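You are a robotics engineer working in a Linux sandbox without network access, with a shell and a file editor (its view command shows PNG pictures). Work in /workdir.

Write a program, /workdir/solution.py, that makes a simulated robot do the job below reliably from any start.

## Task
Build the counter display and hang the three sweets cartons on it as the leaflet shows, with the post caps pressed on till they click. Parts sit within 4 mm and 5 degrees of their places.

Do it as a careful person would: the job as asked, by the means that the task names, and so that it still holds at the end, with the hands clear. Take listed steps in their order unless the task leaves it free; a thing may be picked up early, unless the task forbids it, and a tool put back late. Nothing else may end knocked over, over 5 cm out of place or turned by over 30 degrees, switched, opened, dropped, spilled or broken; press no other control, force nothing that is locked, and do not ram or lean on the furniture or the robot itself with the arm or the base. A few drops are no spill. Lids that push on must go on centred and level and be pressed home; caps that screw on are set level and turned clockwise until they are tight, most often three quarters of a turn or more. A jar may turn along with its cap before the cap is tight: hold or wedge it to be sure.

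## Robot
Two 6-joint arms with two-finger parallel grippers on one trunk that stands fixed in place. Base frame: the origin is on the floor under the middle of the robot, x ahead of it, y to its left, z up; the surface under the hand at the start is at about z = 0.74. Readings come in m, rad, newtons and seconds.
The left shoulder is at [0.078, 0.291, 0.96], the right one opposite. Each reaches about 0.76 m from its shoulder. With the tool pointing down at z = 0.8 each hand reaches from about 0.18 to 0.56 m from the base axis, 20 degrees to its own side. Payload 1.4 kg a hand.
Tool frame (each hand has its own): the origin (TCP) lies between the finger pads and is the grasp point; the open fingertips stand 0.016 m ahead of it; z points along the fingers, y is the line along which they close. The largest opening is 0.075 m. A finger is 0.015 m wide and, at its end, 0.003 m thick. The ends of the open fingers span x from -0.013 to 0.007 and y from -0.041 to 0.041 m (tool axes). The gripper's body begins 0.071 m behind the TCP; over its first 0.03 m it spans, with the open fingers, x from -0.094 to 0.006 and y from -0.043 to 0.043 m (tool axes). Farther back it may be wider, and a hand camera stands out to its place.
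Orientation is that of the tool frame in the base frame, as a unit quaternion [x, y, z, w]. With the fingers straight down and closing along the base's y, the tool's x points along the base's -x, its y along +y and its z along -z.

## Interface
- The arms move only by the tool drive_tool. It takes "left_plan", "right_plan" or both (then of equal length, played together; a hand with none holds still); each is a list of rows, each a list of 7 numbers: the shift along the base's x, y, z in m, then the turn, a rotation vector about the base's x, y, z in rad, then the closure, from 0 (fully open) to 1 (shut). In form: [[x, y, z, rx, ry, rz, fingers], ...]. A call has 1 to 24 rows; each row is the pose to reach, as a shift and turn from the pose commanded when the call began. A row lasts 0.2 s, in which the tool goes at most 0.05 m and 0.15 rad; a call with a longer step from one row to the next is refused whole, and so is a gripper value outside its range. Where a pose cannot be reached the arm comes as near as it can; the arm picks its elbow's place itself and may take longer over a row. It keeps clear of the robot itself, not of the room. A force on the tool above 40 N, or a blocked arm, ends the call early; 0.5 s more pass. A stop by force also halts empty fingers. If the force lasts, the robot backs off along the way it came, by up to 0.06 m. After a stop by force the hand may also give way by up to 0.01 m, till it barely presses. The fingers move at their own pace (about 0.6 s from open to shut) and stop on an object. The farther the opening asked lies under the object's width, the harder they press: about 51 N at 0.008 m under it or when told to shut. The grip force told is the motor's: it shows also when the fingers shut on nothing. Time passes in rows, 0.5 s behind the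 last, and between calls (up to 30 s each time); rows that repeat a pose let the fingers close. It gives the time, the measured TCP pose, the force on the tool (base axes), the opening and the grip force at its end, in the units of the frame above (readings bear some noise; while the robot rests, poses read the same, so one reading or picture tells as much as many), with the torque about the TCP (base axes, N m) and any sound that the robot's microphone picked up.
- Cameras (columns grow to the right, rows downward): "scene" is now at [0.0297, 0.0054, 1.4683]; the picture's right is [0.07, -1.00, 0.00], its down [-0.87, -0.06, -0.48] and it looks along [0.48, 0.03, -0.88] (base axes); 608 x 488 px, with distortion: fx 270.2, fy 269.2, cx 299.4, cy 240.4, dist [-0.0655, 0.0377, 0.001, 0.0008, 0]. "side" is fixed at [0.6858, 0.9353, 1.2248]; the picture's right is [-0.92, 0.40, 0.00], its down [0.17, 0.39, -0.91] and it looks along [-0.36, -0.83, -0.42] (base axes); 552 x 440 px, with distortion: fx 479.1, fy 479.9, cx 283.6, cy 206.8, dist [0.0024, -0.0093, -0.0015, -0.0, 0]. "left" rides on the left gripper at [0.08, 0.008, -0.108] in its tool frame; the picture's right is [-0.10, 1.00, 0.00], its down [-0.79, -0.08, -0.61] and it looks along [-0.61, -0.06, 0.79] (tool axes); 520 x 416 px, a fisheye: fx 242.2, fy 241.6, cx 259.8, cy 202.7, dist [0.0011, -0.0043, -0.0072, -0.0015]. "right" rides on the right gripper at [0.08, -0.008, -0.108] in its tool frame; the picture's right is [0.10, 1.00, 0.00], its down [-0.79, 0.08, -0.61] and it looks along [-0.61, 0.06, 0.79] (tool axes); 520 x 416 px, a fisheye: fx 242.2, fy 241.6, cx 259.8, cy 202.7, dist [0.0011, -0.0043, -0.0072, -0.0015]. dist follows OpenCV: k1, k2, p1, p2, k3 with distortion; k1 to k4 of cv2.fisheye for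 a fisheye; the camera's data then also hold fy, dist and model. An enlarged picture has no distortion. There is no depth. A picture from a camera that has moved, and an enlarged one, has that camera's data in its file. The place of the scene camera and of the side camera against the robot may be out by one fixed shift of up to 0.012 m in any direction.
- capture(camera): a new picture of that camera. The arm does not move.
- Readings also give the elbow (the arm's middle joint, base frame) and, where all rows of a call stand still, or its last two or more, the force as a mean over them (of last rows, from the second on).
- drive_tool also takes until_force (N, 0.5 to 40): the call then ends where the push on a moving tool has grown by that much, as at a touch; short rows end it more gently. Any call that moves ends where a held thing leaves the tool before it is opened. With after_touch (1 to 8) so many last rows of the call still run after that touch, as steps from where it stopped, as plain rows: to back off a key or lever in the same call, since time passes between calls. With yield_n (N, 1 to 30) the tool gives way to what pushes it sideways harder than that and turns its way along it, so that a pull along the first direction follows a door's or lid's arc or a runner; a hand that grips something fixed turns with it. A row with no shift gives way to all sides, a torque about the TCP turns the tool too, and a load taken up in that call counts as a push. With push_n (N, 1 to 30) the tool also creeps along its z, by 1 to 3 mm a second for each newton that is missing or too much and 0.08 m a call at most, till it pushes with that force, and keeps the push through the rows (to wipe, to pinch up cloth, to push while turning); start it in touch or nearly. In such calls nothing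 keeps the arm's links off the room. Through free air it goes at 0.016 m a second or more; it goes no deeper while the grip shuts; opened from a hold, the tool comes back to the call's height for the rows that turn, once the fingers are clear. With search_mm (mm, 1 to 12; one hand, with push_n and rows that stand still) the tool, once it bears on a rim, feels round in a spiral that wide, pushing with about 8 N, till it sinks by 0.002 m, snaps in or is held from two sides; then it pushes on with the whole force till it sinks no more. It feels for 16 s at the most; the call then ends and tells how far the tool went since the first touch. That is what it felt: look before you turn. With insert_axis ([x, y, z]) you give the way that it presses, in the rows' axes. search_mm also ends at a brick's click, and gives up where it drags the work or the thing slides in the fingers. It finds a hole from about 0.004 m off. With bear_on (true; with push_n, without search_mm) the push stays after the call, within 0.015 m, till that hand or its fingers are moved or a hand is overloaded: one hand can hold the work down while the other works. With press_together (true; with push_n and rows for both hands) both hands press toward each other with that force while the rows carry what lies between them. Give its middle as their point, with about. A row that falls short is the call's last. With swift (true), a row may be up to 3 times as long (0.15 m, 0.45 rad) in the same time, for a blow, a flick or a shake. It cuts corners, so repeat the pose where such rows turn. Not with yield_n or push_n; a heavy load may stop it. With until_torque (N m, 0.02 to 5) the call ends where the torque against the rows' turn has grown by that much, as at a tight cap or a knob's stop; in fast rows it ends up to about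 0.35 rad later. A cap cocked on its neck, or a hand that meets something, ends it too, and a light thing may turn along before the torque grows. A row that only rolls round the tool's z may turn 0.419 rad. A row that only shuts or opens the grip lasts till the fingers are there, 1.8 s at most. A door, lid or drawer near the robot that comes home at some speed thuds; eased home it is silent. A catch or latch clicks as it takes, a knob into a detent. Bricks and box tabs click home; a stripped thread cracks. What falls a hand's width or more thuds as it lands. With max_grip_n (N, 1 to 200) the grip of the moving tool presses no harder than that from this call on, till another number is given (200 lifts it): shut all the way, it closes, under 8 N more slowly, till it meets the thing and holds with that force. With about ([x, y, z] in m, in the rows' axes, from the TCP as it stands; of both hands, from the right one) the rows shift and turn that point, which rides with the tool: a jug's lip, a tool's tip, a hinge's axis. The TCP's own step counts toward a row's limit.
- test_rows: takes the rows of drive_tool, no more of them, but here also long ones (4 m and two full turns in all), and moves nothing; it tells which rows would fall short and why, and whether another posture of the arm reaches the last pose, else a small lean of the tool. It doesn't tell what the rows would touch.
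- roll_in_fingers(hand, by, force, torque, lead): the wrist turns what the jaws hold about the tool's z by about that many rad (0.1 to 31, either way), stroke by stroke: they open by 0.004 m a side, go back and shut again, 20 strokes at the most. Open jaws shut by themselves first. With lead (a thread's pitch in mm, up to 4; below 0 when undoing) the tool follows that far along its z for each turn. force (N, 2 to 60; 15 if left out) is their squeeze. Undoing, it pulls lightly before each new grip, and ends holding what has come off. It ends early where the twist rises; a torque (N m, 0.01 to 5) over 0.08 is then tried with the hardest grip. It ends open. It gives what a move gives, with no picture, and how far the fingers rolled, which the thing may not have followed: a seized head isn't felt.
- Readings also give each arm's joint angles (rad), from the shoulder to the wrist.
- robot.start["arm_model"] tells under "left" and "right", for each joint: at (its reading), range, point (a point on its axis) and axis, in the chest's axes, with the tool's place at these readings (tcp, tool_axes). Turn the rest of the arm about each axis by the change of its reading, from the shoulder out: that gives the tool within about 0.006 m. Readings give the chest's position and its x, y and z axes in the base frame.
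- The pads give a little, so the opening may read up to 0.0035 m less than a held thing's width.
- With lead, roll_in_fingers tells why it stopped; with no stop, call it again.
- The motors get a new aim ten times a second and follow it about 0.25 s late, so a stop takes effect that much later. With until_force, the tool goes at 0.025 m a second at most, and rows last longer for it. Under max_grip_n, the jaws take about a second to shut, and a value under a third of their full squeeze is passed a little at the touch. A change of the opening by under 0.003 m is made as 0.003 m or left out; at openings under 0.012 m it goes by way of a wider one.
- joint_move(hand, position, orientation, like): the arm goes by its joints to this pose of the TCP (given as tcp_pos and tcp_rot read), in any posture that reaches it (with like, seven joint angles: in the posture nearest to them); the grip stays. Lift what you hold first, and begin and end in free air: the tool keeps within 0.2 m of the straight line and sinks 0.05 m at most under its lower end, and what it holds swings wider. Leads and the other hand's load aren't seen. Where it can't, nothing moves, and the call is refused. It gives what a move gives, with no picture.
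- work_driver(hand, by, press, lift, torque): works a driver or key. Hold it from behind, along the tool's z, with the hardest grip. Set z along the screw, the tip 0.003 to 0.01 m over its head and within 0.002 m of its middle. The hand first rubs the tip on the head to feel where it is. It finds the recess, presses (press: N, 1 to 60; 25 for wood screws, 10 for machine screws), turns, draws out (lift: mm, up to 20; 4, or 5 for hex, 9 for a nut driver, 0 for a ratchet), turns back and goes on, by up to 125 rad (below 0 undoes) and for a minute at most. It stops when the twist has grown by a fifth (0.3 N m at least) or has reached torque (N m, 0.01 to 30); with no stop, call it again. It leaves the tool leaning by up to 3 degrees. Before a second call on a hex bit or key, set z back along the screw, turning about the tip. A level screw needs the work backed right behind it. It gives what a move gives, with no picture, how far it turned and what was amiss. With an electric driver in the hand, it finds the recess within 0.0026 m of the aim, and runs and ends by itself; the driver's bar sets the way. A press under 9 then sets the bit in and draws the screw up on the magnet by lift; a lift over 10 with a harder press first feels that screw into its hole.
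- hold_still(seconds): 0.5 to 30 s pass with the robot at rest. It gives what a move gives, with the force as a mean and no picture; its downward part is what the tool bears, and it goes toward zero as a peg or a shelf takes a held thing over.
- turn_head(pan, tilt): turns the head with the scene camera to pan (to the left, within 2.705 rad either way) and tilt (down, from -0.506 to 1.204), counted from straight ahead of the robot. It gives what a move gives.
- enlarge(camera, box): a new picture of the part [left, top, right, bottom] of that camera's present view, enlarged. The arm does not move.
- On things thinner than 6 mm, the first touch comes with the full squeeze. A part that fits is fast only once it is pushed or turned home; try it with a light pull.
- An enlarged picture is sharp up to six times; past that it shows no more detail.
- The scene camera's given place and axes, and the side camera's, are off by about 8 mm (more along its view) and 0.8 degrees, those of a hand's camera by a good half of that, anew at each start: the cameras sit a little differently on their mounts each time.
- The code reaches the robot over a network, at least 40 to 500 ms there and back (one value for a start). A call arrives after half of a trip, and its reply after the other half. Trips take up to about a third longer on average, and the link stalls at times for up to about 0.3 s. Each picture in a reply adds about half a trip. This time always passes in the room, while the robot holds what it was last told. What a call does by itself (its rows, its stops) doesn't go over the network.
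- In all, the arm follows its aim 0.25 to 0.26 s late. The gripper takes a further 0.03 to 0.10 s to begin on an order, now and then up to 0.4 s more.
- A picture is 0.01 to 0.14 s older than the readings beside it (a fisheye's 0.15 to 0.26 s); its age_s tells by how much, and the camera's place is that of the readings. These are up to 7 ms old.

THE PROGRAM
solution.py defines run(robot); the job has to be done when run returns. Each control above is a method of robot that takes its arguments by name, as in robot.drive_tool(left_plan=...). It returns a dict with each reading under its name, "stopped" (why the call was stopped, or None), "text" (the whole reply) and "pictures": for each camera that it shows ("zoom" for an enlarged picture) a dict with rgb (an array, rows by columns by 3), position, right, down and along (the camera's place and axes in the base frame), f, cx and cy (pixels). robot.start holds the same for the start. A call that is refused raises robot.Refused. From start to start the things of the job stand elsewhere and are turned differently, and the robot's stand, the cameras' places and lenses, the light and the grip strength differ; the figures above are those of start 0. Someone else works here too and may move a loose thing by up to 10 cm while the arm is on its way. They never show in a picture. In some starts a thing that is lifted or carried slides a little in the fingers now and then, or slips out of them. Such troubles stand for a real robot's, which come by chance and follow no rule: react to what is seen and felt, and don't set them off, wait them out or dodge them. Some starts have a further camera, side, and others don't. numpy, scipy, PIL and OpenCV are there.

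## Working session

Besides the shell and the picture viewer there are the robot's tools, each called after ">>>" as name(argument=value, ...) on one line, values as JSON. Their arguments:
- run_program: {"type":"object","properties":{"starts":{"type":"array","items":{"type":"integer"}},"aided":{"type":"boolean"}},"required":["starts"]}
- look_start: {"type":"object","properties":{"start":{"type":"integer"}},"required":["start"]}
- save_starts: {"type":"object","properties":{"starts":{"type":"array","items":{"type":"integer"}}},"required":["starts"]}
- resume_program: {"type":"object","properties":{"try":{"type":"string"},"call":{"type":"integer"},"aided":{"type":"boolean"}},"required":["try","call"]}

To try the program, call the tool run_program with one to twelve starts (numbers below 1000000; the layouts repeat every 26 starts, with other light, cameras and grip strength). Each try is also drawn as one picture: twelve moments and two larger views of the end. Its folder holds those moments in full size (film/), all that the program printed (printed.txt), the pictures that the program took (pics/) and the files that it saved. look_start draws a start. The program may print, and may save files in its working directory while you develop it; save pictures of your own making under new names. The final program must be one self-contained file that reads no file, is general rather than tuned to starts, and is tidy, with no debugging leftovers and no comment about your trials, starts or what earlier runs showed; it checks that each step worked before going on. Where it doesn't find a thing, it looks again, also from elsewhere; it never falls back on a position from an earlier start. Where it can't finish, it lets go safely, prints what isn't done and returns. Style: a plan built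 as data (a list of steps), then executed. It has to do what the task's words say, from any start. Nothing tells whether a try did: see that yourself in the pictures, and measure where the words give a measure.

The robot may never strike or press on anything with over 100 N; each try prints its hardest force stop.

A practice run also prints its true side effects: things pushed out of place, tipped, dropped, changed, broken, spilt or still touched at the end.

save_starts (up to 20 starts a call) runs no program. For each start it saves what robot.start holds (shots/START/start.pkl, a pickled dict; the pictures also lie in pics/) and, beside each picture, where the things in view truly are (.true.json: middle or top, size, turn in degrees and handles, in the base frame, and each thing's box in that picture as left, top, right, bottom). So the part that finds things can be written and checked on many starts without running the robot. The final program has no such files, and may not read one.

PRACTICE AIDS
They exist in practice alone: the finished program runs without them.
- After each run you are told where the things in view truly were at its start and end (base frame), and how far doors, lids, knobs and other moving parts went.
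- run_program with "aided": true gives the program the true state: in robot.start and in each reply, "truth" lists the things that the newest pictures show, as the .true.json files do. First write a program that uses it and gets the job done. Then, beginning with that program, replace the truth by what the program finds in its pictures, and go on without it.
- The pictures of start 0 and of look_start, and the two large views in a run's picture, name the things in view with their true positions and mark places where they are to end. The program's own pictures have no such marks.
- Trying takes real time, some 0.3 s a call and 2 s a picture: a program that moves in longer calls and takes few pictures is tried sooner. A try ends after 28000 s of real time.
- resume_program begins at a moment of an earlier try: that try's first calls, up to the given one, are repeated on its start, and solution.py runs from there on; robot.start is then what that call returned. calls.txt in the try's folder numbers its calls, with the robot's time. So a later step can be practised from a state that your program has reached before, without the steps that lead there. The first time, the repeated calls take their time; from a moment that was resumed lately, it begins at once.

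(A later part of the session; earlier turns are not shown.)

```bash
cd /workdir; cat dev/tracing.py; cat dev/main_dev.py; cat dev/st.py; sed -n 1,60p dev/bench2.py; cat dev/firstfit.py; cat dev/postslide.py
```

```text
import sys,os,time,pickle,copy
from draw import *
NAMES={'post':'grooved post','plain':'plain pegboard','notched':'notched pegboard','sign':'header sign','hook':'display hook','cap':'post cap','carton':'sweets carton','foot':'stand foot'}
class Trace:
    def __init__(s): s.n=0;s.k=0;s.t0=time.time();s.truth=[];s.K=None;s.f=None;s.t=0
    def say(s,*a):
        if s.f is None: s.f=open('trace.txt','a',buffering=1)
        print('[%d %.0f/%.0f]'%(s.n,s.t,time.time()-s.t0),*a,file=s.f)
    def call(s,rig,control,args,reply):
        s.n+=1;s.t=reply.get('time_s',s.t)
        with open('replies.pkl','ab') as f: pickle.dump((s.n,control,args,{k:v for k,v in reply.items() if k!='pictures'},{c:{k:v for k,v in d.items() if k!='rgb'} for c,d in reply.get('pictures',{}).items()}),f)
        if reply.get('truth'):
            s.truth=reply['truth']
            if s.K is None:
                c=[t['centre'] for t in s.truth if t['name']=='plain pegboard']
                if c: s.K=pose([c[0][0]+.03,c[0][1]-.315,.749])
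        if control=='drive_tool':
            h='left' if 'left_plan' in args else 'right';o={k:v for k,v in args.items() if 'plan' not in k}
            snd=[l for l in reply['text'].split('\n') if 'sound' in l.lower() or 'heard' in l.lower()]
            snd+=[l[:150] for l in reply['text'].split('\n') if 'out of reach' in l]
            if o or reply['stopped'] or snd: s.say('   drive',h,len(args[h+'_plan']),o,'F',reply[h+'_force'],'w',reply[h+'_width'],reply[h+'_finger_force'],reply['stopped'] or '',*snd)
    def drove(s,hand,postures,options):
        s.last=step_between(hand.arm.frames(postures[-1])[-1],hand.arm.frames(hand.joints)[-1])
        s.say('      miss',hand.name[0],len(postures),(s.last[:3]*1000).round(1).tolist(),(s.last[3:]/DEG).round(1).tolist(),'dq',((hand.joints-postures[-1])/DEG).round(2).tolist())
    def err(s,part):
        if s.K is None or part.pose is None: return ''
        c=apply(part.pose,part.shape.centre+([0,0,0] if part.kind!='foot' else [0,0,-.0016]))
        ts=[t for t in s.truth if NAMES[part.kind] in t['name'] and 'tilt' in t]
        if not ts: return ''
        t=min(ts,key=lambda t:norm(apply(inv(s.K),t['centre'])-c))
        yaw=(np.arctan2(part.pose[1,1],part.pose[0,1])/DEG-t['yaw']+90)%180-90
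        return 'ERR%s yaw%.0f tilt %.0f/%d'%((1000*(c-apply(inv(s.K),t['centre']))).round(1).tolist(),yaw,np.arccos(part.pose[2,2].clip(-1,1))/DEG,t['tilt'])
    def look(s,rig,hand,pics,cameras,shapes,poses,found,fit,doubts,quality):
        s.k+=1;sd=np.sqrt(np.diag(np.linalg.inv(fit.information)))
        u=np.array([1e3]*3+[57.3]*3);f=lambda v:'['+' '.join('%.1f'%a for a in v*u)+']'
        out='look%03d %s m%.2f/%d cam%s'%(s.k,hand.name[0],fit.match.mean() if len(fit.match) else 0,len(fit.match),f(fit.x[:6]))
        for k,p in enumerate(doubts): out+=' | %s q%.2f d%s %s'%(p.kind,quality[p],f(fit.x[12+6*k:18+6*k]),s.err(p))
        s.say(out);os.makedirs('looks',exist_ok=True)
        tile([overlay(p,c,shapes,found,1,range(len(doubts)),text='%d'%s.k) for p,c in zip(pics,cameras)],len(pics),'looks/%03d.jpg'%s.k)
        light=[]
        for p in pics: q=copy.copy(p);q.smooth=None;light.append(q)
        pickle.dump(dict(pics=light,cameras=cameras,poses=poses,found=found,kinds=[p.kind for p in doubts],doubts=list(doubts.values()),hand=hand.index,read=hand.read,tool=hand.tool,width=hand.reading('width'),
            world=[(p.kind,p.pose,p.seat and p.seat.name,p.colour) for p in rig.world.parts],truth=s.truth,K=s.K,mat=rig.mat,mount=hand.calibration.mount,joints=[h.joints for h in rig.hands],bases=[h.arm.base for h in rig.hands],kit=rig.world.kit),open('looks/%03d.pkl'%s.k,'wb'))
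    def found(s,job,part,score=None,views=()):
        import e_finding
        s.say('found',part.name,None if part.pose is None else (1000*apply(part.pose,part.shape.centre)).round().tolist(),s.err(part),' '.join('v%.2f m%.2f(t%.0f)'%(d[2],d[1],np.arccos(d[4][2,2].clip(-1,1))/DEG) for d in sorted(e_finding.DEBUG,key=lambda d:-d[0]*d[1])[:3]))
        best=sorted(e_finding.DEBUG,key=lambda d:-d[0]*d[1])[:1]
        for d in best:
            os.makedirs('looks',exist_ok=True);s.k+=1
            tile([overlay(v.pic,v.camera,[part.shape],[d[4]],1,[0],text='%d'%s.k) for v in d[5]],len(d[5]),'looks/%03d.jpg'%s.k)
        e_finding.DEBUG.clear()
    def leg(s,job,part,leg):
        if leg is None: return s.say('leg',part.name,None)
        g=leg.grasp;s.say('leg',part.name,'%.1f'%leg.cost,HANDS[g.hand],'at',(1000*g.tool[:3,3]).round().tolist(),'z',g.tool[:3,2].round(2).tolist(),'w%.0f'%(g.width*1000),'->',leg.seat.name,(1000*leg.seat.pose[:3,3]).round().tolist())
    def save(s,job,name):
        robot=job.rig.robot;job.rig.robot=None;reply=job.rig.reply;job.rig.reply=None;earlier=job.eyes.earlier;job.eyes.earlier={}
        pickle.dump((job,s.K,s.n),open('state_%s.pkl'%name,'wb'));job.rig.robot=robot;job.rig.reply=reply;job.eyes.earlier=earlier;s.say('STATE',name,'call',s.n)
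    def load(s,robot,path):
        job,s.K,s.n=pickle.load(open(path,'rb'));job.rig.robot=robot;job.rig.reply=robot.start;return job
TRACE=Trace()
import sys; sys.path[:0]=['/workdir/src','/workdir/dev']
from g_job import *
import sys,pickle,time;sys.path[:0]=['/workdir/src','/workdir/dev']
from g_job import *
np.set_printoptions(precision=3,suppress=True,linewidth=160)
def state(run,k):
    job=pickle.load(open('/workdir/runs/%s/state_%s.pkl'%(run,k),'rb'))[0]
    if not hasattr(job.world,'failures'): job.world.failures=[]
    job.world.seed=getattr(job.world,'seed',0)
    return job
import glob,json
def replies(run):
    with open('/workdir/runs/%s/replies.pkl'%run,'rb') as f:
        while True:
            try: yield pickle.load(f)
            except EOFError: return
def pics(run,lo,hi):
    """{call: (camera, Picture)}"""
    want={n:p for n,c,a,r,p in replies(run) if p and lo<=n<=hi};out={}
    files=[(f,json.load(open(f))) for f in sorted(glob.glob('/workdir/runs/%s/pics/*.json'%run)) if 'true' not in f]
    for n,p in want.items():
        (cam,d),=p.items()
        m=[f for f,j in files if f.endswith(cam+'.json') and abs(j['f']-d['f'])<.2 and abs(j['cx']-d['cx'])<.2 and np.allclose(j['position'],d['position'],atol=2e-4) and abs(j['age_s']-d['age_s'])<.002]
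        if m: out[n]=cam,Picture(dict(d,rgb=cv2.imread(m[0][:-4]+'png')[...,::-1].copy()))
    return out
# whole job logic with a perfect fake robot
from bench1 import loose_of,layout,kit_of
import sys,time
from g_job import *
import g_job,f_robot,tracing
log=[]
class Quiet:
    def __getattr__(s,k): return lambda *a,**kw:None
    def say(s,*a):
        if a[0] in('behind','blocker','TROUBLE'): log.append('<%s>'%' '.join(map(str,a)).replace('\n',' ')[-160:])
    def leg(s,h,part,leg):
        if leg is not None and h.holder(part) and (not leg.final or leg.cost>4): log.append('%s:%s>%s(%.0f)'%(part.name.split()[0],HANDS[leg.grasp.hand][0],leg.seat.name,leg.cost))
g_job.print=lambda *a:None
g_job.TRACE=f_robot.TRACE=Quiet()
class FCal:
    def __init__(s,arm): s.arm=arm
    def true_joints(s,r): return r
    def read_joints(s,r): return r
    def tool(s,r): return s.arm.frames(r)[-1]
class FHand(Hand):
    read=None
    def __init__(s,rig,i):
        s.rig,s.index,s.name,s.arm=rig,i,HANDS[i],rig.world.arms[i];s.calibration=FCal(s.arm);s.local=np.eye(4);s.read=s.aim=PARKED;s.closure=0;s.part=s.grasp=None;s.w=None;s.shown=False
    def reading(s,w): return s.w if s.closure==1 else (1-s.closure)*OPEN
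    def drive(s,postures,**o):
        s.read=s.aim=postures[-1];s.rig.rows+=len(postures)+2.5*(1+len(postures)//24)
        if s.part: s.part.pose=s.tool@inv(s.grasp.tool)
    def press(s,T,f): s.rig.clicks+=1
    def fingers(s,c,**o): s.closure=c
    def take(s,part,g): s.w=float(g.width);return Hand.take(s,part,g)
class FRig:
    def __init__(s,K):
        s.world=World(K);s.world.parts=[Part(n,k,SEATS[t].pose,SEATS[t],c) for n,k,c,t in PACKED];s.hands=[FHand(s,0),FHand(s,1)];s.clicks=0;s.rows=0;s.head=inv(K)@at(30,5,1468)
    def look(s,h,doubts=(),spots=(),unsure=()): s.rows+=8;return {p:1 for p in doubts},[]
g_job.Rig=FRig
for m in ('survey','glance','recognise','seek_in_hand','tell_way_round'): setattr(Eyes,m,lambda *a,**k:None)
Job.inspect=lambda s:[h.park() for h in s.hands]
_find=Wayfinder.find
def find(s):
    t=time.time();r=_find(s)
    if s.room<.0199 or time.time()-t>4: log.append('<path %.0fs room %.0f n%s>'%(time.time()-t,s.room*1e3,r is not None and len(r)))
    return r
Wayfinder.find=find
def make(i):
    tr=layout(i);K=kit_of(tr);job=Job(K,PLAN);w=job.world;w.parts=w.parts[:9]+loose_of(tr,K)
    for p in w.parts[9:]: p.name=p.name.replace('post ','')
    return job
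if __name__=='__main__':
    for i in map(int,sys.argv[1:]):
        log.clear();t=time.time();job=make(i);job.execute();K=job.world.kit
        print(i,'(%.3f %.2f)'%tuple(K[:2,3]),'%.0fs rows %.0fs'%(time.time()-t,job.rig.rows*.2),*log,'UNDONE %s'%job.undone()[0].goal if job.undone() else '',flush=True)
from st import *
import os,re
def cases():
    for d in sorted(glob.glob('/workdir/runs/0[12]*')):
        if not os.path.exists(d+'/trace.txt') or d<'/workdir/runs/017': continue
        seen=set()
        for l in open(d+'/trace.txt'):
            m=re.search(r'look(\d+) ([lr]) m([\d.]+)/\d+ cam(\[.*?\])',l)
            if m and m[2] not in seen and int(l[1:].split()[0])<30:
                seen.add(m[2]); yield d,int(m[1]),m[2],float(m[3]),m[4]
def load(d,k):
    L=pickle.load(open(d+'/looks/%03d.pkl'%k,'rb'));p=L['pics'][0];p.smooth=cv2.GaussianBlur(np.sqrt(p.rgb.astype(np.float32)+4),(0,0),.7)
    w=World.__new__(World);w.parts=[Part(k,k,T,SEATS.get(s) or resting(T),c) for k,T,s,c in L['world'] if T is not None];w.place(L['kit'])
    arm=w.arms[L['hand']];told=arm.shoulder@links(arm.side,L['read'])[-1]
    cal=Calibration(arm,inv(told)@p.told);cam,J,sc=cal.expect(L['read'])
    bodies=[(q.shape.bare() if q in w.loose() else q.shape,q.pose) for q in w.parts]+w.furniture()
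    own=arm.bodies(cal.true_joints(L['read']),L['width'])
    shapes=[b[0] for b in bodies+own];poses=np.array([b[1] for b in bodies+own]);n=len(own)
    def place(x):
        T=poses.copy();T[-n:]=cam@twist(x)@inv(cam)@T[-n:];return [cam@twist(x)],T
    return p,shapes,place,2*(J@cal.cov@J.T+sc)
if __name__=='__main__':
    for d,k,h,m,c in cases():
        print(d[-12:],h,m,c)
    p,shapes,place,prior=load('/workdir/runs/024_start208',6)
    print(np.sqrt(np.diag(prior))/sigmas(1,1))
    for s in (1,1.01,2,4):
        t=time.time();f=fit_edges([p],shapes,place,prior*s);print(s,f.match.mean(),f.x/sigmas(1,1),time.time()-t)
    for a in (-6,-3,3,6):
        x0=np.array([0,0,0,0,a*DEG,0]);f=fit_edges([p],shapes,lambda x:place(x+x0),prior);print(a,f.match.mean(),(f.x+x0)/sigmas(1,1))
from capflip import *
def evidence(part,T,views,bodies):
    bodies=bodies+views[-1].arms
    shapes,poses=[part.shape]+[s.bare() for s,_ in bodies],[p for _,p in bodies]
    f=fit_edges([v.pic for v in views],shapes,lambda x:([v.camera for v in views],np.array([T@twist(x)]+poses)),np.diag(sigmas(.4,.2)**2),rounds=1,slack=.0005)
    return (f.match-.3).sum()
if __name__=='__main__':
  out=[]
  for f in sorted(glob.glob('/workdir/runs/02[024]*/looks/0[0-4]*.pkl')):
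    d=pickle.load(open(f,'rb'))
    if d['kinds'][:1]!=['post'] or d['K'] is None: continue
    held=[i for i,(k,T,s,c) in enumerate(d['world']) if k=='post' and s is None and T is not None]
    if not held: continue
    d=load(f);w,V=setup(d);p=w.parts[held[0]];T=d['found'][0];c=apply(T,p.shape.centre)
    ts=[apply(inv(d['K']),t['centre']) for t in d['truth'] if t['name']=='grooved post']
    e=min((t-c for t in ts),key=norm)
    if norm(e[:2])>.012: continue
    k0=round((e@T[:3,2])/.02)
    ev=np.array([evidence(p,T@at(z=20*(k0+k)),V,w.standing([p])) for k in range(-3,4)])
    out.append((ev[3]-np.delete(ev,3).max(),f[14:-4].replace('/looks',''),len(d['kinds']),k0,len(V),(ev-ev[3]).round().astype(int).tolist()))
  out.sort();print(len(out),np.percentile([o[0] for o in out],[10,25,50,75]))
  for o in out[:28]: print('%.1f'%o[0],*o[1:])
```

```bash
cd /workdir; cat src/c_planning.py | sed -n 1,400p
```

```text
from b_shapes import *  # DEV


# ---------------------------------------------------------------- grasps

@dataclass
class Grasps:
    """Ways to hold a part, as parallel arrays."""
    tool: np.ndarray    # the tool's pose in the part's frame
    width: np.ndarray
    force: np.ndarray
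    cost: np.ndarray
    hand: np.ndarray    # index into HANDS
    leeway: np.ndarray  # how much of the safety margins may be used up, once the grasp has been taken

    def __getitem__(self, i):
        return Grasps(*(a[i] for a in vars(self).values()))

    def __len__(self):
        return len(self.cost)

    def some(self, count, rng):
        """At most count of them: half are the cheapest, the others are drawn by lot."""
        order = np.argsort(self.cost)
        rng.shuffle(order[count // 2:])
        return self[order[:count]]

    def also(self, other):
        return Grasps(*(np.concatenate(pair) for pair in zip(vars(self).values(), vars(other).values())))

    @property
    def skew(self):
        """The angle between the pads and the faces of the part that they hold."""
        return np.arccos(np.abs(self.tool[..., :3, 1]).max(-1).clip(0, 1))

    def plus(self, cost):
        """Those that have a finite further cost, with that added."""
        return replace(self, cost=self.cost + cost)[np.isfinite(self.cost + cost)]


def pinches(point, axis, width, force, cost=0.0, depth=8, step=15, tilt=0):
    """Grasps that close along axis with the pads' middle at point, from all sides and either way round."""
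    first = np.roll(axis, 1)
    frames = [rot(axis, a * DEG) @ np.array([np.cross(s * axis, first), s * axis, first]).T
              for a in range(0, 360, step) for s in (1, -1)]
    return [(at(*point) @ turn(Y, tilt) @ pose(R=R) @ at(-1, 0, -depth), width * MM, force, cost) for R in frames]


def panel_pinches(height):
    rows = [p for y in (0, 30, -30, 60, -60) for p in pinches((0, y, height - 14), X, 6, 50, abs(y) / 100)]
    if height < 75:
        for y, tilt in itertools.product((0, 30, -30), (0, 7, -7, 14, -14)):
            width = height * np.cos(tilt * DEG) + 6 * abs(np.sin(tilt * DEG))
            rows += [p for p in pinches((0, y, height / 2), Z, width, 25, abs(y) / 60 + abs(tilt) / 20, depth=2, tilt=tilt)
                     if abs(p[0][1, 2]) < 0.55]
    else:
        for y, lean, half in itertools.product((35, -35), range(-90, 91, 10), (0, 180)):
            R = rot(Z, half * DEG) @ rot(Y, -lean * DEG) @ DOWN
            edge = ((-3 if half else 3, y, 77.8), (-7, 0, -13)) if lean > 0 else ((0, y, 77.8), (5 if lean else -1, 0, -16))
            rows.append((at(*edge[0], R=R) @ at(*edge[1]), 49 * MM, 50, abs(lean - 80) / 60))
    return rows


def hook_pinches():
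    """By the peg, best at a slant from which the hand's camera still sees the hook's plate, or by the top."""
    by_peg = [(at(z=-30) @ turn(X, roll) @ T, width, force, cost + abs(roll) / 40 + 3 * ramp(T[0, 2], 0.68, 0.45))
              for x in (-22, -29, -36) for roll in (0, 30, -30, 60, -60, 90)
              for T, width, force, cost in pinches((x, 0, -0.5), Y, 4, 50, -(x + 22) / 30, depth=7, step=15 if roll else 5)]
    return by_peg + pinches((0, 0, -5), X, 13.4, 50, 0.3, step=10)


PINCHES = {
    "post": lambda: [p for z in range(25, 230, 20) for axis, width in ((Y, 24), (X, 20))
                     for p in pinches((0, 0, z), axis, width, 50, abs(z - 125) / 100, depth=5)],
    "plain": lambda: panel_pinches(70),
    "notched": lambda: panel_pinches(85),
    "sign": lambda: panel_pinches(50),
    "hook": hook_pinches,
    "cap": lambda: [p for z in (7.5, 9.5, 11) for axis, width in ((Y, 29), (X, 25))
                    for p in pinches((0, 0, z), axis, width, 30, z / 15 - 0.5, depth=10, step=10)],
    "carton": lambda: [p for z in (22, 38) for x in (0, 8, -8) for p in pinches((x, 0, z), Y, 52, 12, abs(x) / 30, depth=6, step=10)]
    + [p for p in pinches((0, 0, 36), X, 34, 12, 0.5, depth=6, step=10)]
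    + [p for p in pinches((0, 0, 90), X, 3, 15, 1.0, depth=8) if p[0][2, 2] < -0.7],
}


# Blocks (mm) within the parts that the fingers can close on: the axes to close along, the skew (degrees) and force they bear.
BLOCKS = {
    "post": [((span(10), span(12), (50, 200)), (0, 1), 15, 50)],
    "plain": [((span(3), span(80), (0, 70)), (0, 2, 2), 15, 30)],
    "notched": [((span(3), span(110), (0, 75)), (0,), 10, 50), *[((span(3), span(24.5, y), (77, 85)), (1,), 8, 50) for y in (35, -35)]],
    "sign": [((span(3), span(80), (0, 50)), (0, 2, 2), 15, 30)],
    "hook": [(((-6.7, -3.7), span(10), (-40, 0)), (0, 1), 15, 30), ((span(6.7), span(10), (-17, 4)), (0, 1), 25, 30),
             (((-50, -10), span(2), span(2, -30)), (1, 2), 45, 50)],
    "cap": [((span(12.5), span(14.5), (0, 15)), (0, 1, 0, 1, 2), 40, 20)],
    "carton": [((span(17), span(26), (0, 52)), (0, 1, 1), 28, 12), ((span(1.5), span(24), (68, 96)), (0,), 15, 15)],
}


def random_grasps(kind, rng, n):
    """Grasps anywhere on the part's blocks and from any side, also askew."""
    blocks = [(np.array(size).T * MM, np.eye(3)[k], skew, force) for size, axes, skew, force in BLOCKS[kind] for k in axes]
    pick = rng.integers(len(blocks), size=n)
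    size, axis, skew, force = (np.array(a)[pick] for a in zip(*blocks))
    skew = skew * DEG * rng.random(n)
    extent = size[:, 1] - size[:, 0]
    shift = (extent - 6 * MM).clip(0) * rng.uniform(-0.5, 0.5, (n, 3)) * (1 - axis)
    y = rng.choice([-1, 1], (n, 1)) * unit(axis + np.tan(skew)[:, None] * unit(np.cross(axis, rng.normal(size=(n, 3)))))
    z = unit(np.cross(y, rng.normal(size=(n, 3))))
    tool = pose(size.mean(1) + shift, np.stack([np.cross(y, z), y, z], -1)) @ pose(rng.uniform([-3, 0, -12], [1, 0, -5], (n, 3)) * MM)
    width = np.minimum((np.abs(y) * extent).sum(1), (extent * axis).sum(1) / np.cos(skew) + 0.015 * np.tan(skew))
    cost = 2 + 5 * skew + norm(size.mean(1) + shift - SHAPES[kind].centre, axis=1) / SHAPES[kind].radius
    return Grasps(tool, width, force, cost, rng.integers(2, size=n), 0 * cost)[width < OPEN - 4 * MM]


def hand_gap(T, width, planes):
    return np.min([gap(shape, poses, planes) for shape, poses in hand_bodies(T, width)], axis=0)


def lowest(bodies):
    """The height of the lowest point of shapes at their poses."""
    return np.min([(T[..., 2, :3] @ shape.corners.T).min(-1) + T[..., 2, 3] - shape.pad for shape, T in bodies], axis=0)


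def fitting(kind, grasps):
    """Those grasps in which nothing but the pads touches the part."""
    return grasps[hand_gap(grasps.tool, grasps.width + 4 * MM, SHAPES[kind].planes) > 0.5 * MM]


def all_grasps(kind):
    tool, width, force, cost = (np.array(a * 2) for a in zip(*PINCHES[kind]()))
    return fitting(kind, Grasps(tool, width, force, cost, np.arange(len(cost)) // (len(cost) // 2), 0 * cost))


def fingertip_presses(point):
    """Tool poses with the lowest corner of the shut fingertips on a point (mm), the steepest being the cheapest."""
    lean, heading, roll = (a.ravel() for a in np.meshgrid(range(0, 61, 10), range(0, 360, 20), range(0, 360, 45)))
    R = rot(Z, heading * DEG) @ rot(Y, lean * DEG) @ rot(Z, roll * DEG) @ DOWN
    tips = np.array(rect((-5, 7), span(3), 16)) * MM
    weight = np.exp(-R[:, 2] @ tips.T / MM)
    tool = at(*point) @ pose(R=R) @ pose(-weight @ tips / weight.sum(1, keepdims=True))
    fit = R[:, 2, 0] < np.sin(35 * DEG)
    tool, cost = np.tile(tool[fit], (2, 1, 1)), np.tile(lean[fit] / 30, 2)
    return Grasps(tool, 0 * cost, 0 * cost, cost, np.arange(len(cost)) // fit.sum(), 0 * cost)


def opening(width):
    return np.clip(width + 0.013, 0.016, OPEN)


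# ---------------------------------------------------------------- parts and their seats

@dataclass
class Seat:
    """A place where a part stays by itself, with the way out of it as shifts (mm) from there."""
    name: str
    pose: np.ndarray
    way: tuple
    cost: float = 0.0
    mates: tuple = ()   # the seats of the parts that make this one
    mouth: float = 0    # how far (mm) above the seat the part first meets a rim that it has to pass

    def poses(self):
        leaning = self.pose @ HOOK_LEAN if self.way == HOOK_WAY else self.pose
        return [self.pose] + [at(*shift) @ leaning for shift in self.way]


@dataclass(eq=False)
class Part:
    name: str
    kind: str
    pose: np.ndarray
    seat: Seat = None
    colour: str = None
    clicked: bool = False
    belief: float = 0.0     # how strongly the pictures have shown that a cap is the way round that its pose says
    missed: tuple = ()      # the spots at which a close look did not find it

    @property
    def shape(self):
        return SHAPES[self.kind]

    @property
    def middle(self):
        return apply(self.pose, self.shape.centre)

    def lay(self, T, seat=None):
        self.pose, self.seat = T, seat or resting(T)

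    def lose(self):
        self.pose, self.seat, self.belief = None, None, 0.0


def up(*heights):
    return tuple((0, 0, z) for z in heights)


# A hook goes on with its top leaning toward the board, so that its lip is sure to pass behind.
HOOK_WAY, HOOK_LEAN = ((0, 0, 26), (-12, 0, 32)), at(0.8, 0, -17) @ turn(Y, 4.5) @ at(z=17)
PEG_WAY = ((0, 0, 7), (-12, 0, 7), (-22, 0, 12), (-42, 0, 12))
SEAT_LIST = [
    Seat("mat", at(), ()),
    *[Seat(f"holder {i}", at(x, y, 0), up(50), mouth=30) for i, (x, y) in enumerate(HOLDERS)],
    *[Seat(f"rack {kind}", at(x, RACK_Y, 0), up(37), mouth=17) for kind, x in RACKS.items()],
    *[Seat(f"rail {i}", at(0, y, RAIL_TOP), HOOK_WAY, mouth=17) for i, y in enumerate(RAIL_Y)],
    *[Seat(f"socket {i}", at(POST_X, s * POST_Y, 10), up(50), mates=("mat",), mouth=35) for i, s in enumerate((1, -1))],
    *[Seat(f"grooves {kind}", at(POST_X, 0, z), up(POST_TOP + 12 - z), mates=("socket 0", "socket 1"), mouth=POST_TOP - z)
      for kind, z in (("plain", 45), ("notched", 115), ("sign", 200))],
    *[Seat(f"notch {i}", at(POST_X, y, 192), HOOK_WAY, mates=("grooves notched",), mouth=17) for i, y in enumerate(NOTCHES)],
    *[Seat(f"top {i}", at(POST_X, s * POST_Y, POST_TOP - 8), up(20), mates=(f"socket {i}",), mouth=8) for i, s in enumerate((1, -1))],
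    *[Seat(f"peg {i}", at(POST_X - 37, y, 76), PEG_WAY, mates=(f"notch {i}",)) for i, y in enumerate(NOTCHES)],
]
SEATS = {seat.name: seat for seat in SEAT_LIST}


def resting(T, cost=0.0):
    return Seat("table", T, up(35), cost)


def dropped(shape, xy, R):
    """Poses with the shape's middle over xy, lowered until it touches the table, the mat or what is fixed on it."""
    T = pose(np.c_[xy, np.zeros(len(xy))], R) @ pose(-shape.centre)
    P = apply(T, np.vstack([shape.corners, shape.points[::3]]))
    floor = np.full(P.shape[:2], TABLE_Z * MM)
    for hull in MAT.hulls + STANDS.hulls + FOOT.hulls:
        low, high = hull.min(0), hull.max(0)
        if (xy.min(0) - shape.radius < high[:2]).all() and (xy.max(0) + shape.radius > low[:2]).all():
            floor = np.maximum(floor, np.where(((P[..., :2] > low[:2]) & (P[..., :2] < high[:2])).all(-1), high[2], -1))
    T[:, 2, 3] += (floor - P[..., 2]).max(1)
    return T


def half_turn(axis, z=0):
    return at(z=z) @ turn(axis, 180) @ at(z=-z)


SAME = {kind: [np.eye(4), half_turn(Z)] for kind in SHAPES}
SAME["hook"] = [np.eye(4)]
SAME["post"] += [half_turn(X, 125), half_turn(Y, 125)]
TURNED_OVER = half_turn(X, 7.6)     # of a cap
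TELLING_SIDE = {"hook": Y, "cap": Z}
SET_DOWN = {"cap": [at(), at(z=12.5) @ turn(Y, 90) @ at(z=-7.5), at(z=14.5) @ turn(X, 90) @ at(z=-7.5)],
            "carton": [at(), at(z=17) @ turn(Y, 90) @ at(z=-40)]}
TAKES = {"foot": ("mat",), "post": ("holder", "socket"), "hook": ("rail", "notch"), "cap": ("top",), "carton": ("peg",),
         **{kind: (f"rack {kind}", f"grooves {kind}") for kind in RACKS}}
LANE = Shape(solid(box((-250, 0), span(50), (-60, 150))), spacing=1000)


def same_pose(part, A, B, shift, angle):
    """Whether two poses put the part, or the part turned so that it looks the same, in one place."""
    centre = pose(part.shape.centre)
    steps = np.array([step_between(A @ same @ centre, B @ centre) for same in SAME[part.kind]])
    return ((norm(steps[:, :3], axis=1) < shift) & (norm(steps[:, 3:], axis=1) < angle)).any()


def variants(kind, seat):
    """The seat for each way round that the part may sit in it. A panel may be let go a little above its end."""
    drops = (0, 14, 24) if seat.name.startswith("grooves") else (0,)
    return [replace(seat, pose=at(z=d) @ seat.pose @ same, way=tuple((x, y, z - d) for x, y, z in seat.way), cost=seat.cost + d / 20, mouth=seat.mouth - d)
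            for d in drops for same in SAME[kind]]


# ---------------------------------------------------------------- what an arm can do

class Arm:
    """An arm's true kinematics in the kit frame, as far as the pictures have shown them."""

    def __init__(self, name, kit):
        self.name, self.side = name, 1 if name == "left" else -1
        self.shoulder = pose([0.06, 0.3 * self.side, 0.96])
        self.base = inv(kit) @ self.shoulder
        self.offset = np.zeros(6)

    def solve(self, T):
        return joints_for(self.side, inv(self.base) @ T)

    def frames(self, q):
        return [self.base @ F for F in links(self.side, q)]

    def slack(self, q):
        """How far joint angles stay from their limits and from the straight elbow."""
        read = q - self.offset
        room = np.minimum(read - JOINT_LOW, JOINT_HIGH - read)
        room[..., 2] = np.minimum((np.minimum(q, read)[..., 2] - FORE_ANGLE - 0.1) / 2, 2.6 - read[..., 2])
        return room.min(-1)

    def bodies(self, q, width):
        F = self.frames(q)
        return list(zip(LIMBS, F)) + hand_bodies(F[-1], width)

    def gap(self, q, width, planes, load=None):
        """Clearance at each posture q; load: a held shape and its pose in the tool's frame."""
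        bodies = self.bodies(q, width)[1:]
        if load:
            bodies.append((load[0], bodies[3][1] @ load[1]))
        with_shoulder = np.concatenate([planes, planes_of([(LIMBS[0], self.base)])])
        told = self.shoulder @ np.array(links(self.side, q - self.offset))
        return np.min([gap(shape, T, with_shoulder if k > 1 else planes) for k, (shape, T) in enumerate(bodies)]
                      + [gap(shape, T, GUARD.planes) for shape, T in [(LIMBS[3], told[3]), *hand_bodies(told[-1], width)]], axis=0)


# ---------------------------------------------------------------- choosing grasps

REGRASP = 3.0
LEAST_SLACK = 0.03
BACK_SHIFTS = [rot(Y, a * DEG) @ (-Z * d * MM) for a, d in ((0, 45), (35, 45), (-35, 45), (0, 75), (70, 45), (0, 30), (-70, 45))]


def poses_of(seats):
    return np.array([seat.pose for seat in seats]).reshape(-1, 4, 4)


def hopeful(costs, count):
    """The indices of the lowest finite costs."""
    return np.argsort(costs)[:min(np.isfinite(costs).sum(), count)]


@dataclass
class Leg:
    """What to do with a held part: put it into a seat, or hold it out in the air for the other hand's grasp."""
    cost: float
    grasp: Grasps
    seat: Seat
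    taker: Grasps = None
    final: bool = False


class World:
    """The arms, the parts and the furniture."""

    def __init__(self, kit):
        self.parts = []
        self.rng = np.random.default_rng(0)
        self.seed = 0           # plans drawn with one seed agree with each other
        self.failures = []      # hands and tool poses with which something went wrong
        self.grasps = {kind: all_grasps(kind) for kind in PINCHES}
        self.place(kit)

    def place(self, kit):
        """Sets the kit frame's pose in the robot's base frame."""
        self.kit = kit
        self.arms = [Arm(name, kit) for name in HANDS]

    def lots(self, draw=0):
        return np.random.default_rng([self.seed, draw])

    def furniture(self):
        return [(shape, np.eye(4)) for shape in (TABLE, MAT, STANDS, ROOM)] + [(TRUNK, inv(self.kit))]

    def standing(self, without=()):
        """All bodies but the table and the mat."""
        return self.bodies(without)[2:]

    def bodies(self, without=()):
        return self.furniture() + [(p.shape, p.pose) for p in self.parts if p not in without and p.pose is not None]

    def loose(self):
        return [p for p in self.parts if p.seat and p.seat.name == "table"]

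    def in_seat(self, name):
        return next((p for p in self.parts if p.seat and p.seat.name == name), None)

    def mates(self, seat):
        return [part for name in seat.mates if (part := self.in_seat(name))]

    def as_built(self, seat):
        """The seat, moved along with the parts that make it."""
        mates = self.mates(seat)
        if not mates:
            return seat
        ideal, real = (np.vstack([apply(T(p), p.shape.corners) for p in mates]) for T in (lambda p: p.seat.pose, lambda p: p.pose))
        R = Rotation.align_vectors(real - real.mean(0), ideal - ideal.mean(0))[0].as_matrix()
        return replace(seat, pose=pose(real.mean(0) - R @ ideal.mean(0), R) @ seat.pose)

    def sits_well(self, part):
        shift, angle = (6, 15) if part.kind == "cap" else (3.5, 4.5)
        return same_pose(part, self.as_built(part.seat).pose, part.pose, shift * MM, angle * DEG)

    def planes(self, hand, without=()):
        """What this hand has to keep clear of, with the other arm parked."""
        return planes_of(self.bodies(without) + self.arms[1 - hand].bodies(PARKED, OPEN))

    def misgiving(self, place, grasps):
        """A cost for each grasp that would bring a hand to about where it has failed before."""
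        cost = np.zeros(len(grasps))
        for hand, T in self.failures if len(grasps) else ():
            cost += 1.2 * (grasps.hand == hand) * np.exp(-norm(step_between(T, place @ grasps.tool) / sigmas(30, 20), axis=1) ** 2)
        return cost

    def reach(self, part, seat, grasps, without=()):
        """The cost of each grasp at a seat (inf if it cannot be had), and the shift by which the open hand backs off."""
        cost, back = np.full(len(grasps), np.inf), np.zeros((len(grasps), 3))
        stops = seat.poses()
        way = np.concatenate([seat.pose[None]] + [straight(a, b, 0.03) for a, b in zip(stops, stops[1:])])
        others = planes_of((p.shape, p.pose) for p in self.loose() if p is not part and p not in without)
        if gap(part.shape, way[-1:], others).min() < 0:
            return cost, back
        for hand, arm in enumerate(self.arms):
            i = np.flatnonzero(grasps.hand == hand)
            q = arm.solve(way @ grasps.tool[i, None])
```

```bash
cd /workdir; cat src/c_planning.py | sed -n 400,730p
```

```text
            q = arm.solve(way @ grasps.tool[i, None])
            slack = np.where(np.abs(np.diff(q, axis=1)).max((1, 2)) < 0.7, arm.slack(q).min(1) + 10 * grasps.leeway[i], -1)
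            i, q, slack = (a[slack > LEAST_SLACK] for a in (i, q, slack))
            if not len(i):
                continue
            planes = self.planes(hand, (part, *without))
            clear = arm.gap(q[:, 0], opening(grasps.width[i]), planes) + grasps.leeway[i]
            i, q, slack, clear = (a[clear > 0] for a in (i, q, slack, clear))
            if not len(i):
                continue
            further = arm.gap(q.reshape(-1, 6), np.repeat(grasps.width[i], len(way)), planes).reshape(len(i), -1)
            clear = np.minimum(clear, further.min(1) + grasps.leeway[i])
            i, slack, clear = (a[clear > 0] for a in (i, slack, clear))
            ease, back[i] = self.back_off(arm, part.shape, seat.pose, grasps[i], planes)
            cost[i] = ease + 0.05 / slack + 3 * MM / (clear + 1.5 * MM)
        return cost + self.misgiving(seat.pose, grasps), back

    @staticmethod
    def back_off(arm, shape, place, grasps, planes):
        """The best straight way for the open hand away from a part: its cost, and the shift in the tool's frame."""
        cost, back = np.full(len(grasps), np.inf), np.zeros((len(grasps), 3))
        own = planes_of([(shape, place)])
        for k, shift in enumerate(BACK_SHIFTS):
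            i = np.flatnonzero(cost > 0.5 + 0.1 * k)
            if not len(i):
                break
            q = arm.solve(place @ grasps.tool[i, None] @ pose(np.array([0, 0.25, 0.5, 1])[:, None] * shift))
            slack = np.where(np.abs(np.diff(q, axis=1)).max((1, 2)) < 0.7, arm.slack(q).min(1) + 10 * grasps.leeway[i], -1)
            i, q = i[slack > LEAST_SLACK], q[slack > LEAST_SLACK, 1:]
            if not len(i):
                continue
            clear = arm.gap(q.reshape(-1, 6), np.repeat(opening(grasps.width[i]), 3), np.concatenate([planes, own])).reshape(-1, 3)
            clear += grasps.leeway[i, None]
            new = np.where((clear.min(1) > 0) & (clear[:, 2] > 4 * MM), 0.1 * k + 4 * MM / np.maximum(clear[:, 2], MM), np.inf)
            i, new = i[new < cost[i]], new[new < cost[i]]
            cost[i], back[i] = new, shift
        return cost, back

    def at_seats(self, part, seats, grasps, without):
        """For each grasp the cost at the best of the seats, and that seat's index."""
        costs = np.array([self.reach(part, seat, grasps, without)[0] + seat.cost for seat in seats])
        return costs.min(0), costs.argmin(0)

    def pickups(self, part, without=()):
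        """The grasps with which a part can be taken from where it is. Odd ones are sought where the usual ones are few."""
        def possible(grasps):
            return grasps.plus(self.reach(part, replace(part.seat, pose=part.pose), grasps, without)[0])

        found = possible(self.grasps[part.kind])
        if len(found) < 8 and part.seat.name == "table":
            grasps = random_grasps(part.kind, self.lots(), 120000)
            grasps = grasps[np.isfinite(self.hopes(part.pose[None], grasps, LEAST_SLACK, TABLE_Z * MM)[0])]
            grasps = grasps[hand_gap(part.pose @ grasps.tool, opening(grasps.width), MAT.planes) > 0]
            found = found.also(possible(fitting(part.kind, grasps[:3000])))
        return found

    def enders(self, part, goal, without=()):
        """The grasps with which a part can be brought into the goal seat."""
        grasps = self.grasps[part.kind]
        return grasps.plus(self.at_seats(part, variants(part.kind, goal), grasps, without)[0])

    def built(self, kinds=("post", "hook", *RACKS)):
        """The world as it will be when the parts of these kinds are in the display, with no loose things."""
        later = copy.copy(self)
        later.parts = [p for p in self.parts if p.kind not in (*kinds, *SET_DOWN)]
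        later.parts += [Part(kind, kind, seat.pose, seat) for kind in kinds for seat in SEAT_LIST if seat.name.startswith(TAKES[kind][-1])]
        return later

    def hardship(self, part):
        """How hard a part is to pick up: the mean cost of the few best grasps."""
        return np.sort(np.r_[self.pickups(part).cost, [9] * 6])[:6].mean()

    def asides(self, part, goal):
        """Legs that bring a loose part to where it is out of the way and can still be had once the display stands."""
        later, rng = self.built(), self.lots()
        seats, starts, ends = self.spare_seats(part, rng), self.pickups(part).some(80, rng), later.enders(part, goal).some(120, rng)
        lanes = [(LANE, at(y=y)) for y in (-80, 80)] + [(LANE, p.pose) for p in self.parts if p.seat and p.seat.name.startswith("rail")]
        room = np.array([gap(part.shape, poses_of(seats), planes_of([lane])) for lane in lanes])
        extra = [s.cost for s in seats] + 2 * (1 - room / FAR).clip(0, 1.5).sum(0)
        hope = extra + sum((self.hopes(poses_of(seats), g) + g.cost).min(1, initial=np.inf) for g in (starts, ends))
        legs = []
        for k in hopeful(hope, 80):
            before = starts.cost + self.reach(part, seats[k], starts)[0]
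            cost = before.min() + extra[k]
            if np.isfinite(cost) and np.isfinite(cost := cost + (ends.cost + later.reach(part, seats[k], ends)[0]).min()):
                legs.append(Leg(cost, starts[before.argmin()], seats[k], final=True))
            if len(legs) == 8:
                break
        return sorted(legs, key=lambda leg: leg.cost)

    def riddance(self, part, grasp):
        """The best way to be rid of a held part: into a spare seat, or else onto the mat as flat as the hand can lay it."""
        tilts = rot(X, np.array([0, 15, -15, 30, -30]) * DEG)[:, None] @ rot(Y, np.arange(-60, 61, 15) * DEG)
        faces = pose(R=tilts.reshape(-1, 3, 3) @ DOWN @ grasp.tool[:3, :3].T) @ pose(-part.shape.centre)
        faces[:, 2, 3] -= np.minimum(lowest([(part.shape, faces)]), lowest(hand_bodies(faces @ grasp.tool, opening(grasp.width))) - MM)
        faces = faces[np.argsort(apply(faces, part.shape.centre)[:, 2])]
        for seats in (self.spare_seats(part, self.rng), *[self.free_spots(part, faces[:n], self.rng) for n in (3, 12, 45)]):
            for k in hopeful(self.hopes(poses_of(seats), grasp[None])[:, 0] + [s.cost for s in seats], 60):
                if np.isfinite(self.reach(part, seats[k], grasp[None])[0][0]):
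                    return Leg(0, grasp, seats[k])

    def route(self, part, starts, goal, without=()):
        """The first leg of the cheapest way to bring a part, held with one of the starts, into the goal seat."""
        if not len(starts):
            return None
        seats = variants(part.kind, goal)
        cost, which = self.at_seats(part, seats, starts, without)
        cost[(starts.skew > 16 * DEG) & bool(goal.mates)] = np.inf
        i = (starts.cost + cost).argmin()
        best = Leg(starts.cost[i] + cost[i], starts[i], seats[which[i]], final=True)
        if best.cost > starts.cost.min() + REGRASP + 1 and len(ends := self.enders(part, goal, without)):
            for draw, between in enumerate((0, 300, 500)):
                best = Router(self, part, without, starts, ends, between, self.lots(draw)).first_leg(best)
                if np.isfinite(best.cost):
                    break
        return best if np.isfinite(best.cost) else None

    def spare_seats(self, part, rng):
        """Free places where the part can be put down for a while."""
        if part.kind not in SET_DOWN:
            return [v for s in self.free_seats(part) if not s.name.startswith("grooves") for v in variants(part.kind, s)[:2]]
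        first, *others = SET_DOWN[part.kind]
        return self.free_spots(part, np.array([first] + [face @ same for face in others for same in SAME[part.kind]]), rng)

    def free_seats(self, part):
        """The seats for parts of this kind that are complete and hold no other part."""
        return [s for s in SEAT_LIST if s.name.startswith(TAKES[part.kind]) and self.in_seat(s.name) in (None, part)
                and len(self.mates(s)) == len(s.mates)]

    def free_spots(self, part, faces, rng, n=2500):
        """Clear places on the mat for the part, lying as one of the faces say; the first is preferred."""
        face = rng.integers(len(faces), size=n) * (rng.random(n) < 0.6)
        spots = rng.uniform([MAT_X[0] + 40, MAT_Y[0] + 30, 0], [MAT_X[1] - 40, MAT_Y[1] - 30, 0], (n, 3)) * MM
        T = pose(spots, rot(Z, rng.uniform(0, 2 * np.pi, n))) @ faces[face]
        planes = planes_of(self.bodies([part]))
        beside = planes[(planes @ np.array([0, 0, -0.02, 1])).max(1) > 0.021]
        free = gap(part.shape, T, beside) > 0.018
        return [resting(t, 0.5 * (f > 0)) for t, f in zip(T[free], face[free])]

    def hopes(self, places, grasps, slack=2 * LEAST_SLACK, floor=0.0):
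        """A quick guess at the cost of each grasp at each of the part's poses, from the joints' limits and the floor alone."""
        cost = np.full((len(places), len(grasps)), np.inf)
        for hand, arm in enumerate(self.arms):
            g = np.flatnonzero(grasps.hand == hand)
            T = places[:, None] @ grasps.tool[g]
            room = arm.slack(arm.solve(T))
            p, k = np.nonzero(room > slack)
            above = lowest(hand_bodies(T[p, k], opening(grasps.width[g[k]]))) > floor
            cost[p, g[k]] = np.where(above, 0.1 / room[p, k], np.inf)
        return cost

    def showing(self, part, grasp, start, eye, n=20000):
        """A posture near start in which a held part turns its telling side to the eye, and the hand's camera sees the mat."""
        arm, planes = self.arms[grasp.hand], self.planes(grasp.hand, [part])
        middles = apply(inv(self.kit), self.rng.uniform([0.22, -0.2, 0.95], [0.42, 0.2, 1.2], (n, 3)))
        places = pose(middles, Rotation.random(n, self.rng).as_matrix()) @ pose(-part.shape.centre)
        tools = places @ grasp.tool
        q = arm.solve(tools)
        facing = np.abs((places[:, :3, :3] @ TELLING_SIDE[part.kind] * unit(eye - middles)).sum(1))
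        astray = 1 + (tools[:, :3, :3] @ HAND_SIGHT * unit(middles)).sum(1)
        cost = np.where(arm.slack(q) > 0.12, 8 * np.abs(facing - 0.8) + 2 * astray + 2 * norm((q - start) * LEVER, axis=1), np.inf)
        best = hopeful(cost, 150)
        best = best[arm.gap(q[best], grasp.width, planes, (part.shape, inv(grasp.tool))) > 0.025]
        covered = [hidden(apply(places[k], part.shape.points), eye, planes_of(arm.bodies(q[k], grasp.width)), -MM).mean() for k in best]
        return q[best[(cost[best] + 6 * np.array(covered)).argmin()]] if len(best) else start

    def meeting(self, part, place, mine, other, without=()):
        """Cost and back-off shift for one hand of a handover while the other holds the part at place."""
        arm, second = self.arms[mine.hand], self.arms[other.hand]
        planes = planes_of(self.bodies([part, *without]) + second.bodies(second.solve(place @ other.tool), opening(other.width)))
        clear = arm.gap(arm.solve(place @ mine.tool)[None], opening(mine.width), planes)[0]
        cost, back = self.back_off(arm, part.shape, place, mine[None], planes)
        return (cost + self.misgiving(place, mine[None]))[0] + (0.008 / clear if clear > 0.006 else np.inf), back[0]


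class Router:
    """Seeks the cheapest chain of set-downs and handovers from one of the start grasps to one of the end grasps.

    Each link has a guessed cost at first, and is checked in full only once it lies on the best chain.
    """

    def __init__(self, world, part, without, starts, ends, between, rng):
        self.world, self.part, self.without = world, part, without
        starts, ends, usual = starts.some(80, rng), ends.some(120, rng), world.grasps[part.kind]
        self.grasps = grasps = starts.also(usual[rng.permutation(len(usual))[:between]]).also(ends)
        self.is_start, self.is_end = np.arange(len(grasps)) < len(starts), np.arange(len(grasps)) >= len(grasps) - len(ends)
        self.seats = world.spare_seats(part, rng)
        self.at_seat = world.hopes(poses_of(self.seats), grasps)
        self.passing = np.full((len(grasps), len(grasps)), np.inf)
        self.seat_checked, self.meetings = np.zeros(len(self.seats), bool), {}
        if between or part.kind not in SET_DOWN:
            middles = apply(inv(world.kit), rng.uniform([0.25, -0.15, 0.93], [0.42, 0.2, 1.12], (1500, 3)))
            places = pose(middles, Rotation.random(len(middles), rng).as_matrix()) @ pose(-part.shape.centre)
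            self.places = places[gap(part.shape, places, planes_of(world.bodies([part, *without]))) >= 0.03]
            self.in_air = world.hopes(self.places, grasps) + (part.kind in SET_DOWN)
            for a in np.flatnonzero(~self.is_end):
                b = np.flatnonzero(~self.is_start & (grasps.hand != grasps.hand[a]))
                b = b[hand_gap(grasps.tool[b], opening(grasps.width[b]), planes_of(hand_bodies(grasps.tool[a], opening(grasps.width[a])))) > 0.008]
                there = self.in_air[np.isfinite(self.in_air[:, a])]
                self.passing[a, b] = (there[:, a, None] + there[:, b]).min(0, initial=np.inf)

    def best_chain(self, distrust):
        """The cheapest chain's cost and its links (grasp, seat or None, next grasp); unchecked links cost distrust more."""
        at_seat = self.at_seat + distrust / 2 * ~self.seat_checked[:, None]
        passing = self.passing + distrust
        for a, b in self.meetings:
            passing[a, b] = self.passing[a, b]
        to_go = np.where(self.is_end, 0, np.inf)
        while True:
            taking = np.where(self.is_start, np.inf, REGRASP + self.grasps.cost + to_go)
            by_seat = at_seat + ((at_seat + taking).min(1) + [s.cost for s in self.seats])[:, None]
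            by_air = passing + taking
            shorter = np.minimum(by_seat.min(0, initial=np.inf), by_air.min(1))
            if not (shorter < to_go).any():
                break
            to_go = np.minimum(to_go, shorter)
        total = np.where(self.is_start, self.grasps.cost + to_go, np.inf)
        links, a = [], total.argmin()
        while np.isfinite(total.min()) and not self.is_end[a]:
            seat = None if by_air[a].min() == to_go[a] else by_seat[:, a].argmin()
            links.append((a, seat, (by_air[a] if seat is None else at_seat[seat] + taking).argmin()))
            a = links[-1][2]
        return total.min(), links

    def check(self, a, seat, b):
        """Puts a link's true cost in place of the guess. Grasps that disappoint are trusted less elsewhere."""
        world, grasps = self.world, self.grasps
        if seat is not None:
            g = np.isfinite(self.at_seat[seat])
            self.at_seat[seat, g] = world.reach(self.part, self.seats[seat], grasps[g], self.without)[0]
            self.seat_checked[seat] = True
            self.at_seat[np.ix_(~self.seat_checked, g & np.isinf(self.at_seat[seat]))] += 0.05
            return
        hope = self.in_air[:, a] + self.in_air[:, b]
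        for k in hopeful(hope, 3):
            cost = hope[k] + sum(world.meeting(self.part, self.places[k], grasps[i], grasps[j], self.without)[0] for i, j in ((a, b), (b, a)))
            if np.isfinite(cost):
                break
        else:
            self.passing[a] += 0.1
            self.passing[:, b] += 0.1
        self.passing[a, b], self.meetings[a, b] = cost, Seat("air", self.places[k], ())

    def first_leg(self, rival):
        """The first leg of the best chain that holds up, or the rival leg if there is no cheaper one."""
        for distrust in np.r_[0.5 + 0.04 * np.arange(150), 1e3]:
            cost, links = self.best_chain(distrust)
            if cost >= min(rival.cost, 1e3):
                break
            unchecked = [(a, seat, b) for a, seat, b in links if not ((a, b) in self.meetings if seat is None else self.seat_checked[seat])]
            if not unchecked:
                a, seat, b = links[0]
                return Leg(cost, self.grasps[a], *((self.meetings[a, b], self.grasps[b]) if seat is None else (self.seats[seat],)))
            self.check(*unchecked[0])
        return rival


# ---------------------------------------------------------------- finding ways

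LEVER = np.array([0.5, 0.5, 0.4, 0.3, 0.25, 0.15])     # about how far the arm's parts move for a radian of each joint


class Wayfinder:
    """Finds postures between which an arm can move straight, by growing a tree of ways from either end."""

    def __init__(self, arm, rng, ends, clearance):
        self.arm, self.rng, self.ends, self.clearance = arm, rng, np.array(ends), clearance
        self.end_gaps = clearance(self.ends)
        self.slack = min(arm.slack(self.ends).min() - 0.01, 0.1)
        self.room = FAR / 2

    def advance(self, a, b, partly=False):
        """The share of each straight way from a to b that is free, or 0 unless partly. Near the ends, less room will do."""
        count = (norm((b - a) * LEVER, axis=1) / 0.012).astype(int) + 1
        owner = np.repeat(np.arange(len(b)), count)
        steps = np.arange(len(owner)) - np.repeat(np.cumsum(count) - count, count)
        q = b[owner] - (1 - (steps + 1) / count[owner])[:, None] * (b - a)[owner]
        needed = (self.end_gaps - 0.002 + 0.06 * norm((q[:, None] - self.ends) * LEVER, axis=2)).min(1).clip(None, self.room)
        free = count.copy()
        for batch in (steps % 9 == 5, (steps % 3 == 2) & (steps % 9 != 5), steps % 3 != 2):
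            k = np.flatnonzero(batch & (steps < free[owner]))
            k = k[self.clearance(q[k]) < needed[k]]
            np.minimum.at(free, owner[k], steps[k] * partly)
        return free / count

    def aims(self, tree, n=14):
        """Random postures: some a little back, up or aside from the tree's tips, some round the straight way."""
        rng, tips = self.rng, np.array([tree[k][-1] for k in self.rng.integers(len(tree), size=n)])
        T, moves = self.arm.frames(tips)[-1], rng.normal(size=(n, 6)) * sigmas(50, 10) * rng.random((n, 1))
        moves[:, :3] += rng.uniform(-0.08, 0.16, (n, 1)).clip(0) * T[:, 2, :3] - rng.uniform(-0.08, 0.16, (n, 1)).clip(0) * Z
        wide = self.ends[0] + rng.uniform(-0.2, 1.2, (n, 1)) * np.diff(self.ends, axis=0) + rng.normal(size=(n, 6)) * rng.uniform(0.05, 0.7, (n, 1))
        aims = np.vstack([self.arm.solve(T @ twist(moves)), wide])
        return aims[self.arm.slack(aims) > self.slack]

    def grow(self, tree, aims, most):
        """Lengthens the ways of a tree toward the aims. Gives those that got there, by the aim's index."""
        tips = np.array([way[-1] for way in tree])
        distance = norm((aims[:, None] - tips) * LEVER, axis=2)
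        nearest, far = distance.argmin(1), distance.min(1) + 1e-9
        a, limit = tips[nearest], np.minimum(1, most / far)
        share = limit * self.advance(a, a + limit[:, None] * (aims - a), partly=True)
        ways = [tree[k] + [q] for k, q in zip(nearest, a + share[:, None] * (aims - a))]
        tree += [way for way, gained in zip(ways, share * far) if gained > 0.012]
        return {k: ways[k] for k in np.flatnonzero(share == 1)}

    def shortened(self, way):
        """The way with its corners cut, and in the opposite direction."""
        points = np.vstack([np.linspace(a, b, int(norm((b - a) * LEVER) / 0.06) + 2)[1:] for a, b in zip(way, way[1:])])
        short = [way[0]]
        while len(points):
            farthest_first = np.array_split(np.arange(len(points))[::-1], len(points) // 5 + 1)
            k = next((k for some in farthest_first for k in some[self.advance(short[-1], points[some]) == 1]), 0)
            short, points = short + [points[k]], points[k + 1:]
        return short[::-1]

    def find(self):
        trees = [[self.ends[0]]], [[self.ends[1]]]
        for k, room in enumerate(np.linspace(0.027, 0.004, 40)):
            self.room = min(room, FAR / 2)
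            if self.advance(self.ends[0], self.ends[1:])[0] == 1:
                return self.ends
            tree, other = trees[k % 2], trees[1 - k % 2]
            old = len(tree)
            self.grow(tree, self.aims(tree), 0.25)
            fresh = tree[old:] or tree[:1]
            ways = [fresh[i] + way[-2::-1] for i, way in self.grow(other, np.array([way[-1] for way in fresh]), np.inf).items()]
            if ways:
                way = min(ways, key=lambda way: norm(np.diff(way, axis=0) * LEVER, axis=1).sum())
                return self.shortened(self.shortened(way[::-1] if k % 2 else way))
        return None
```

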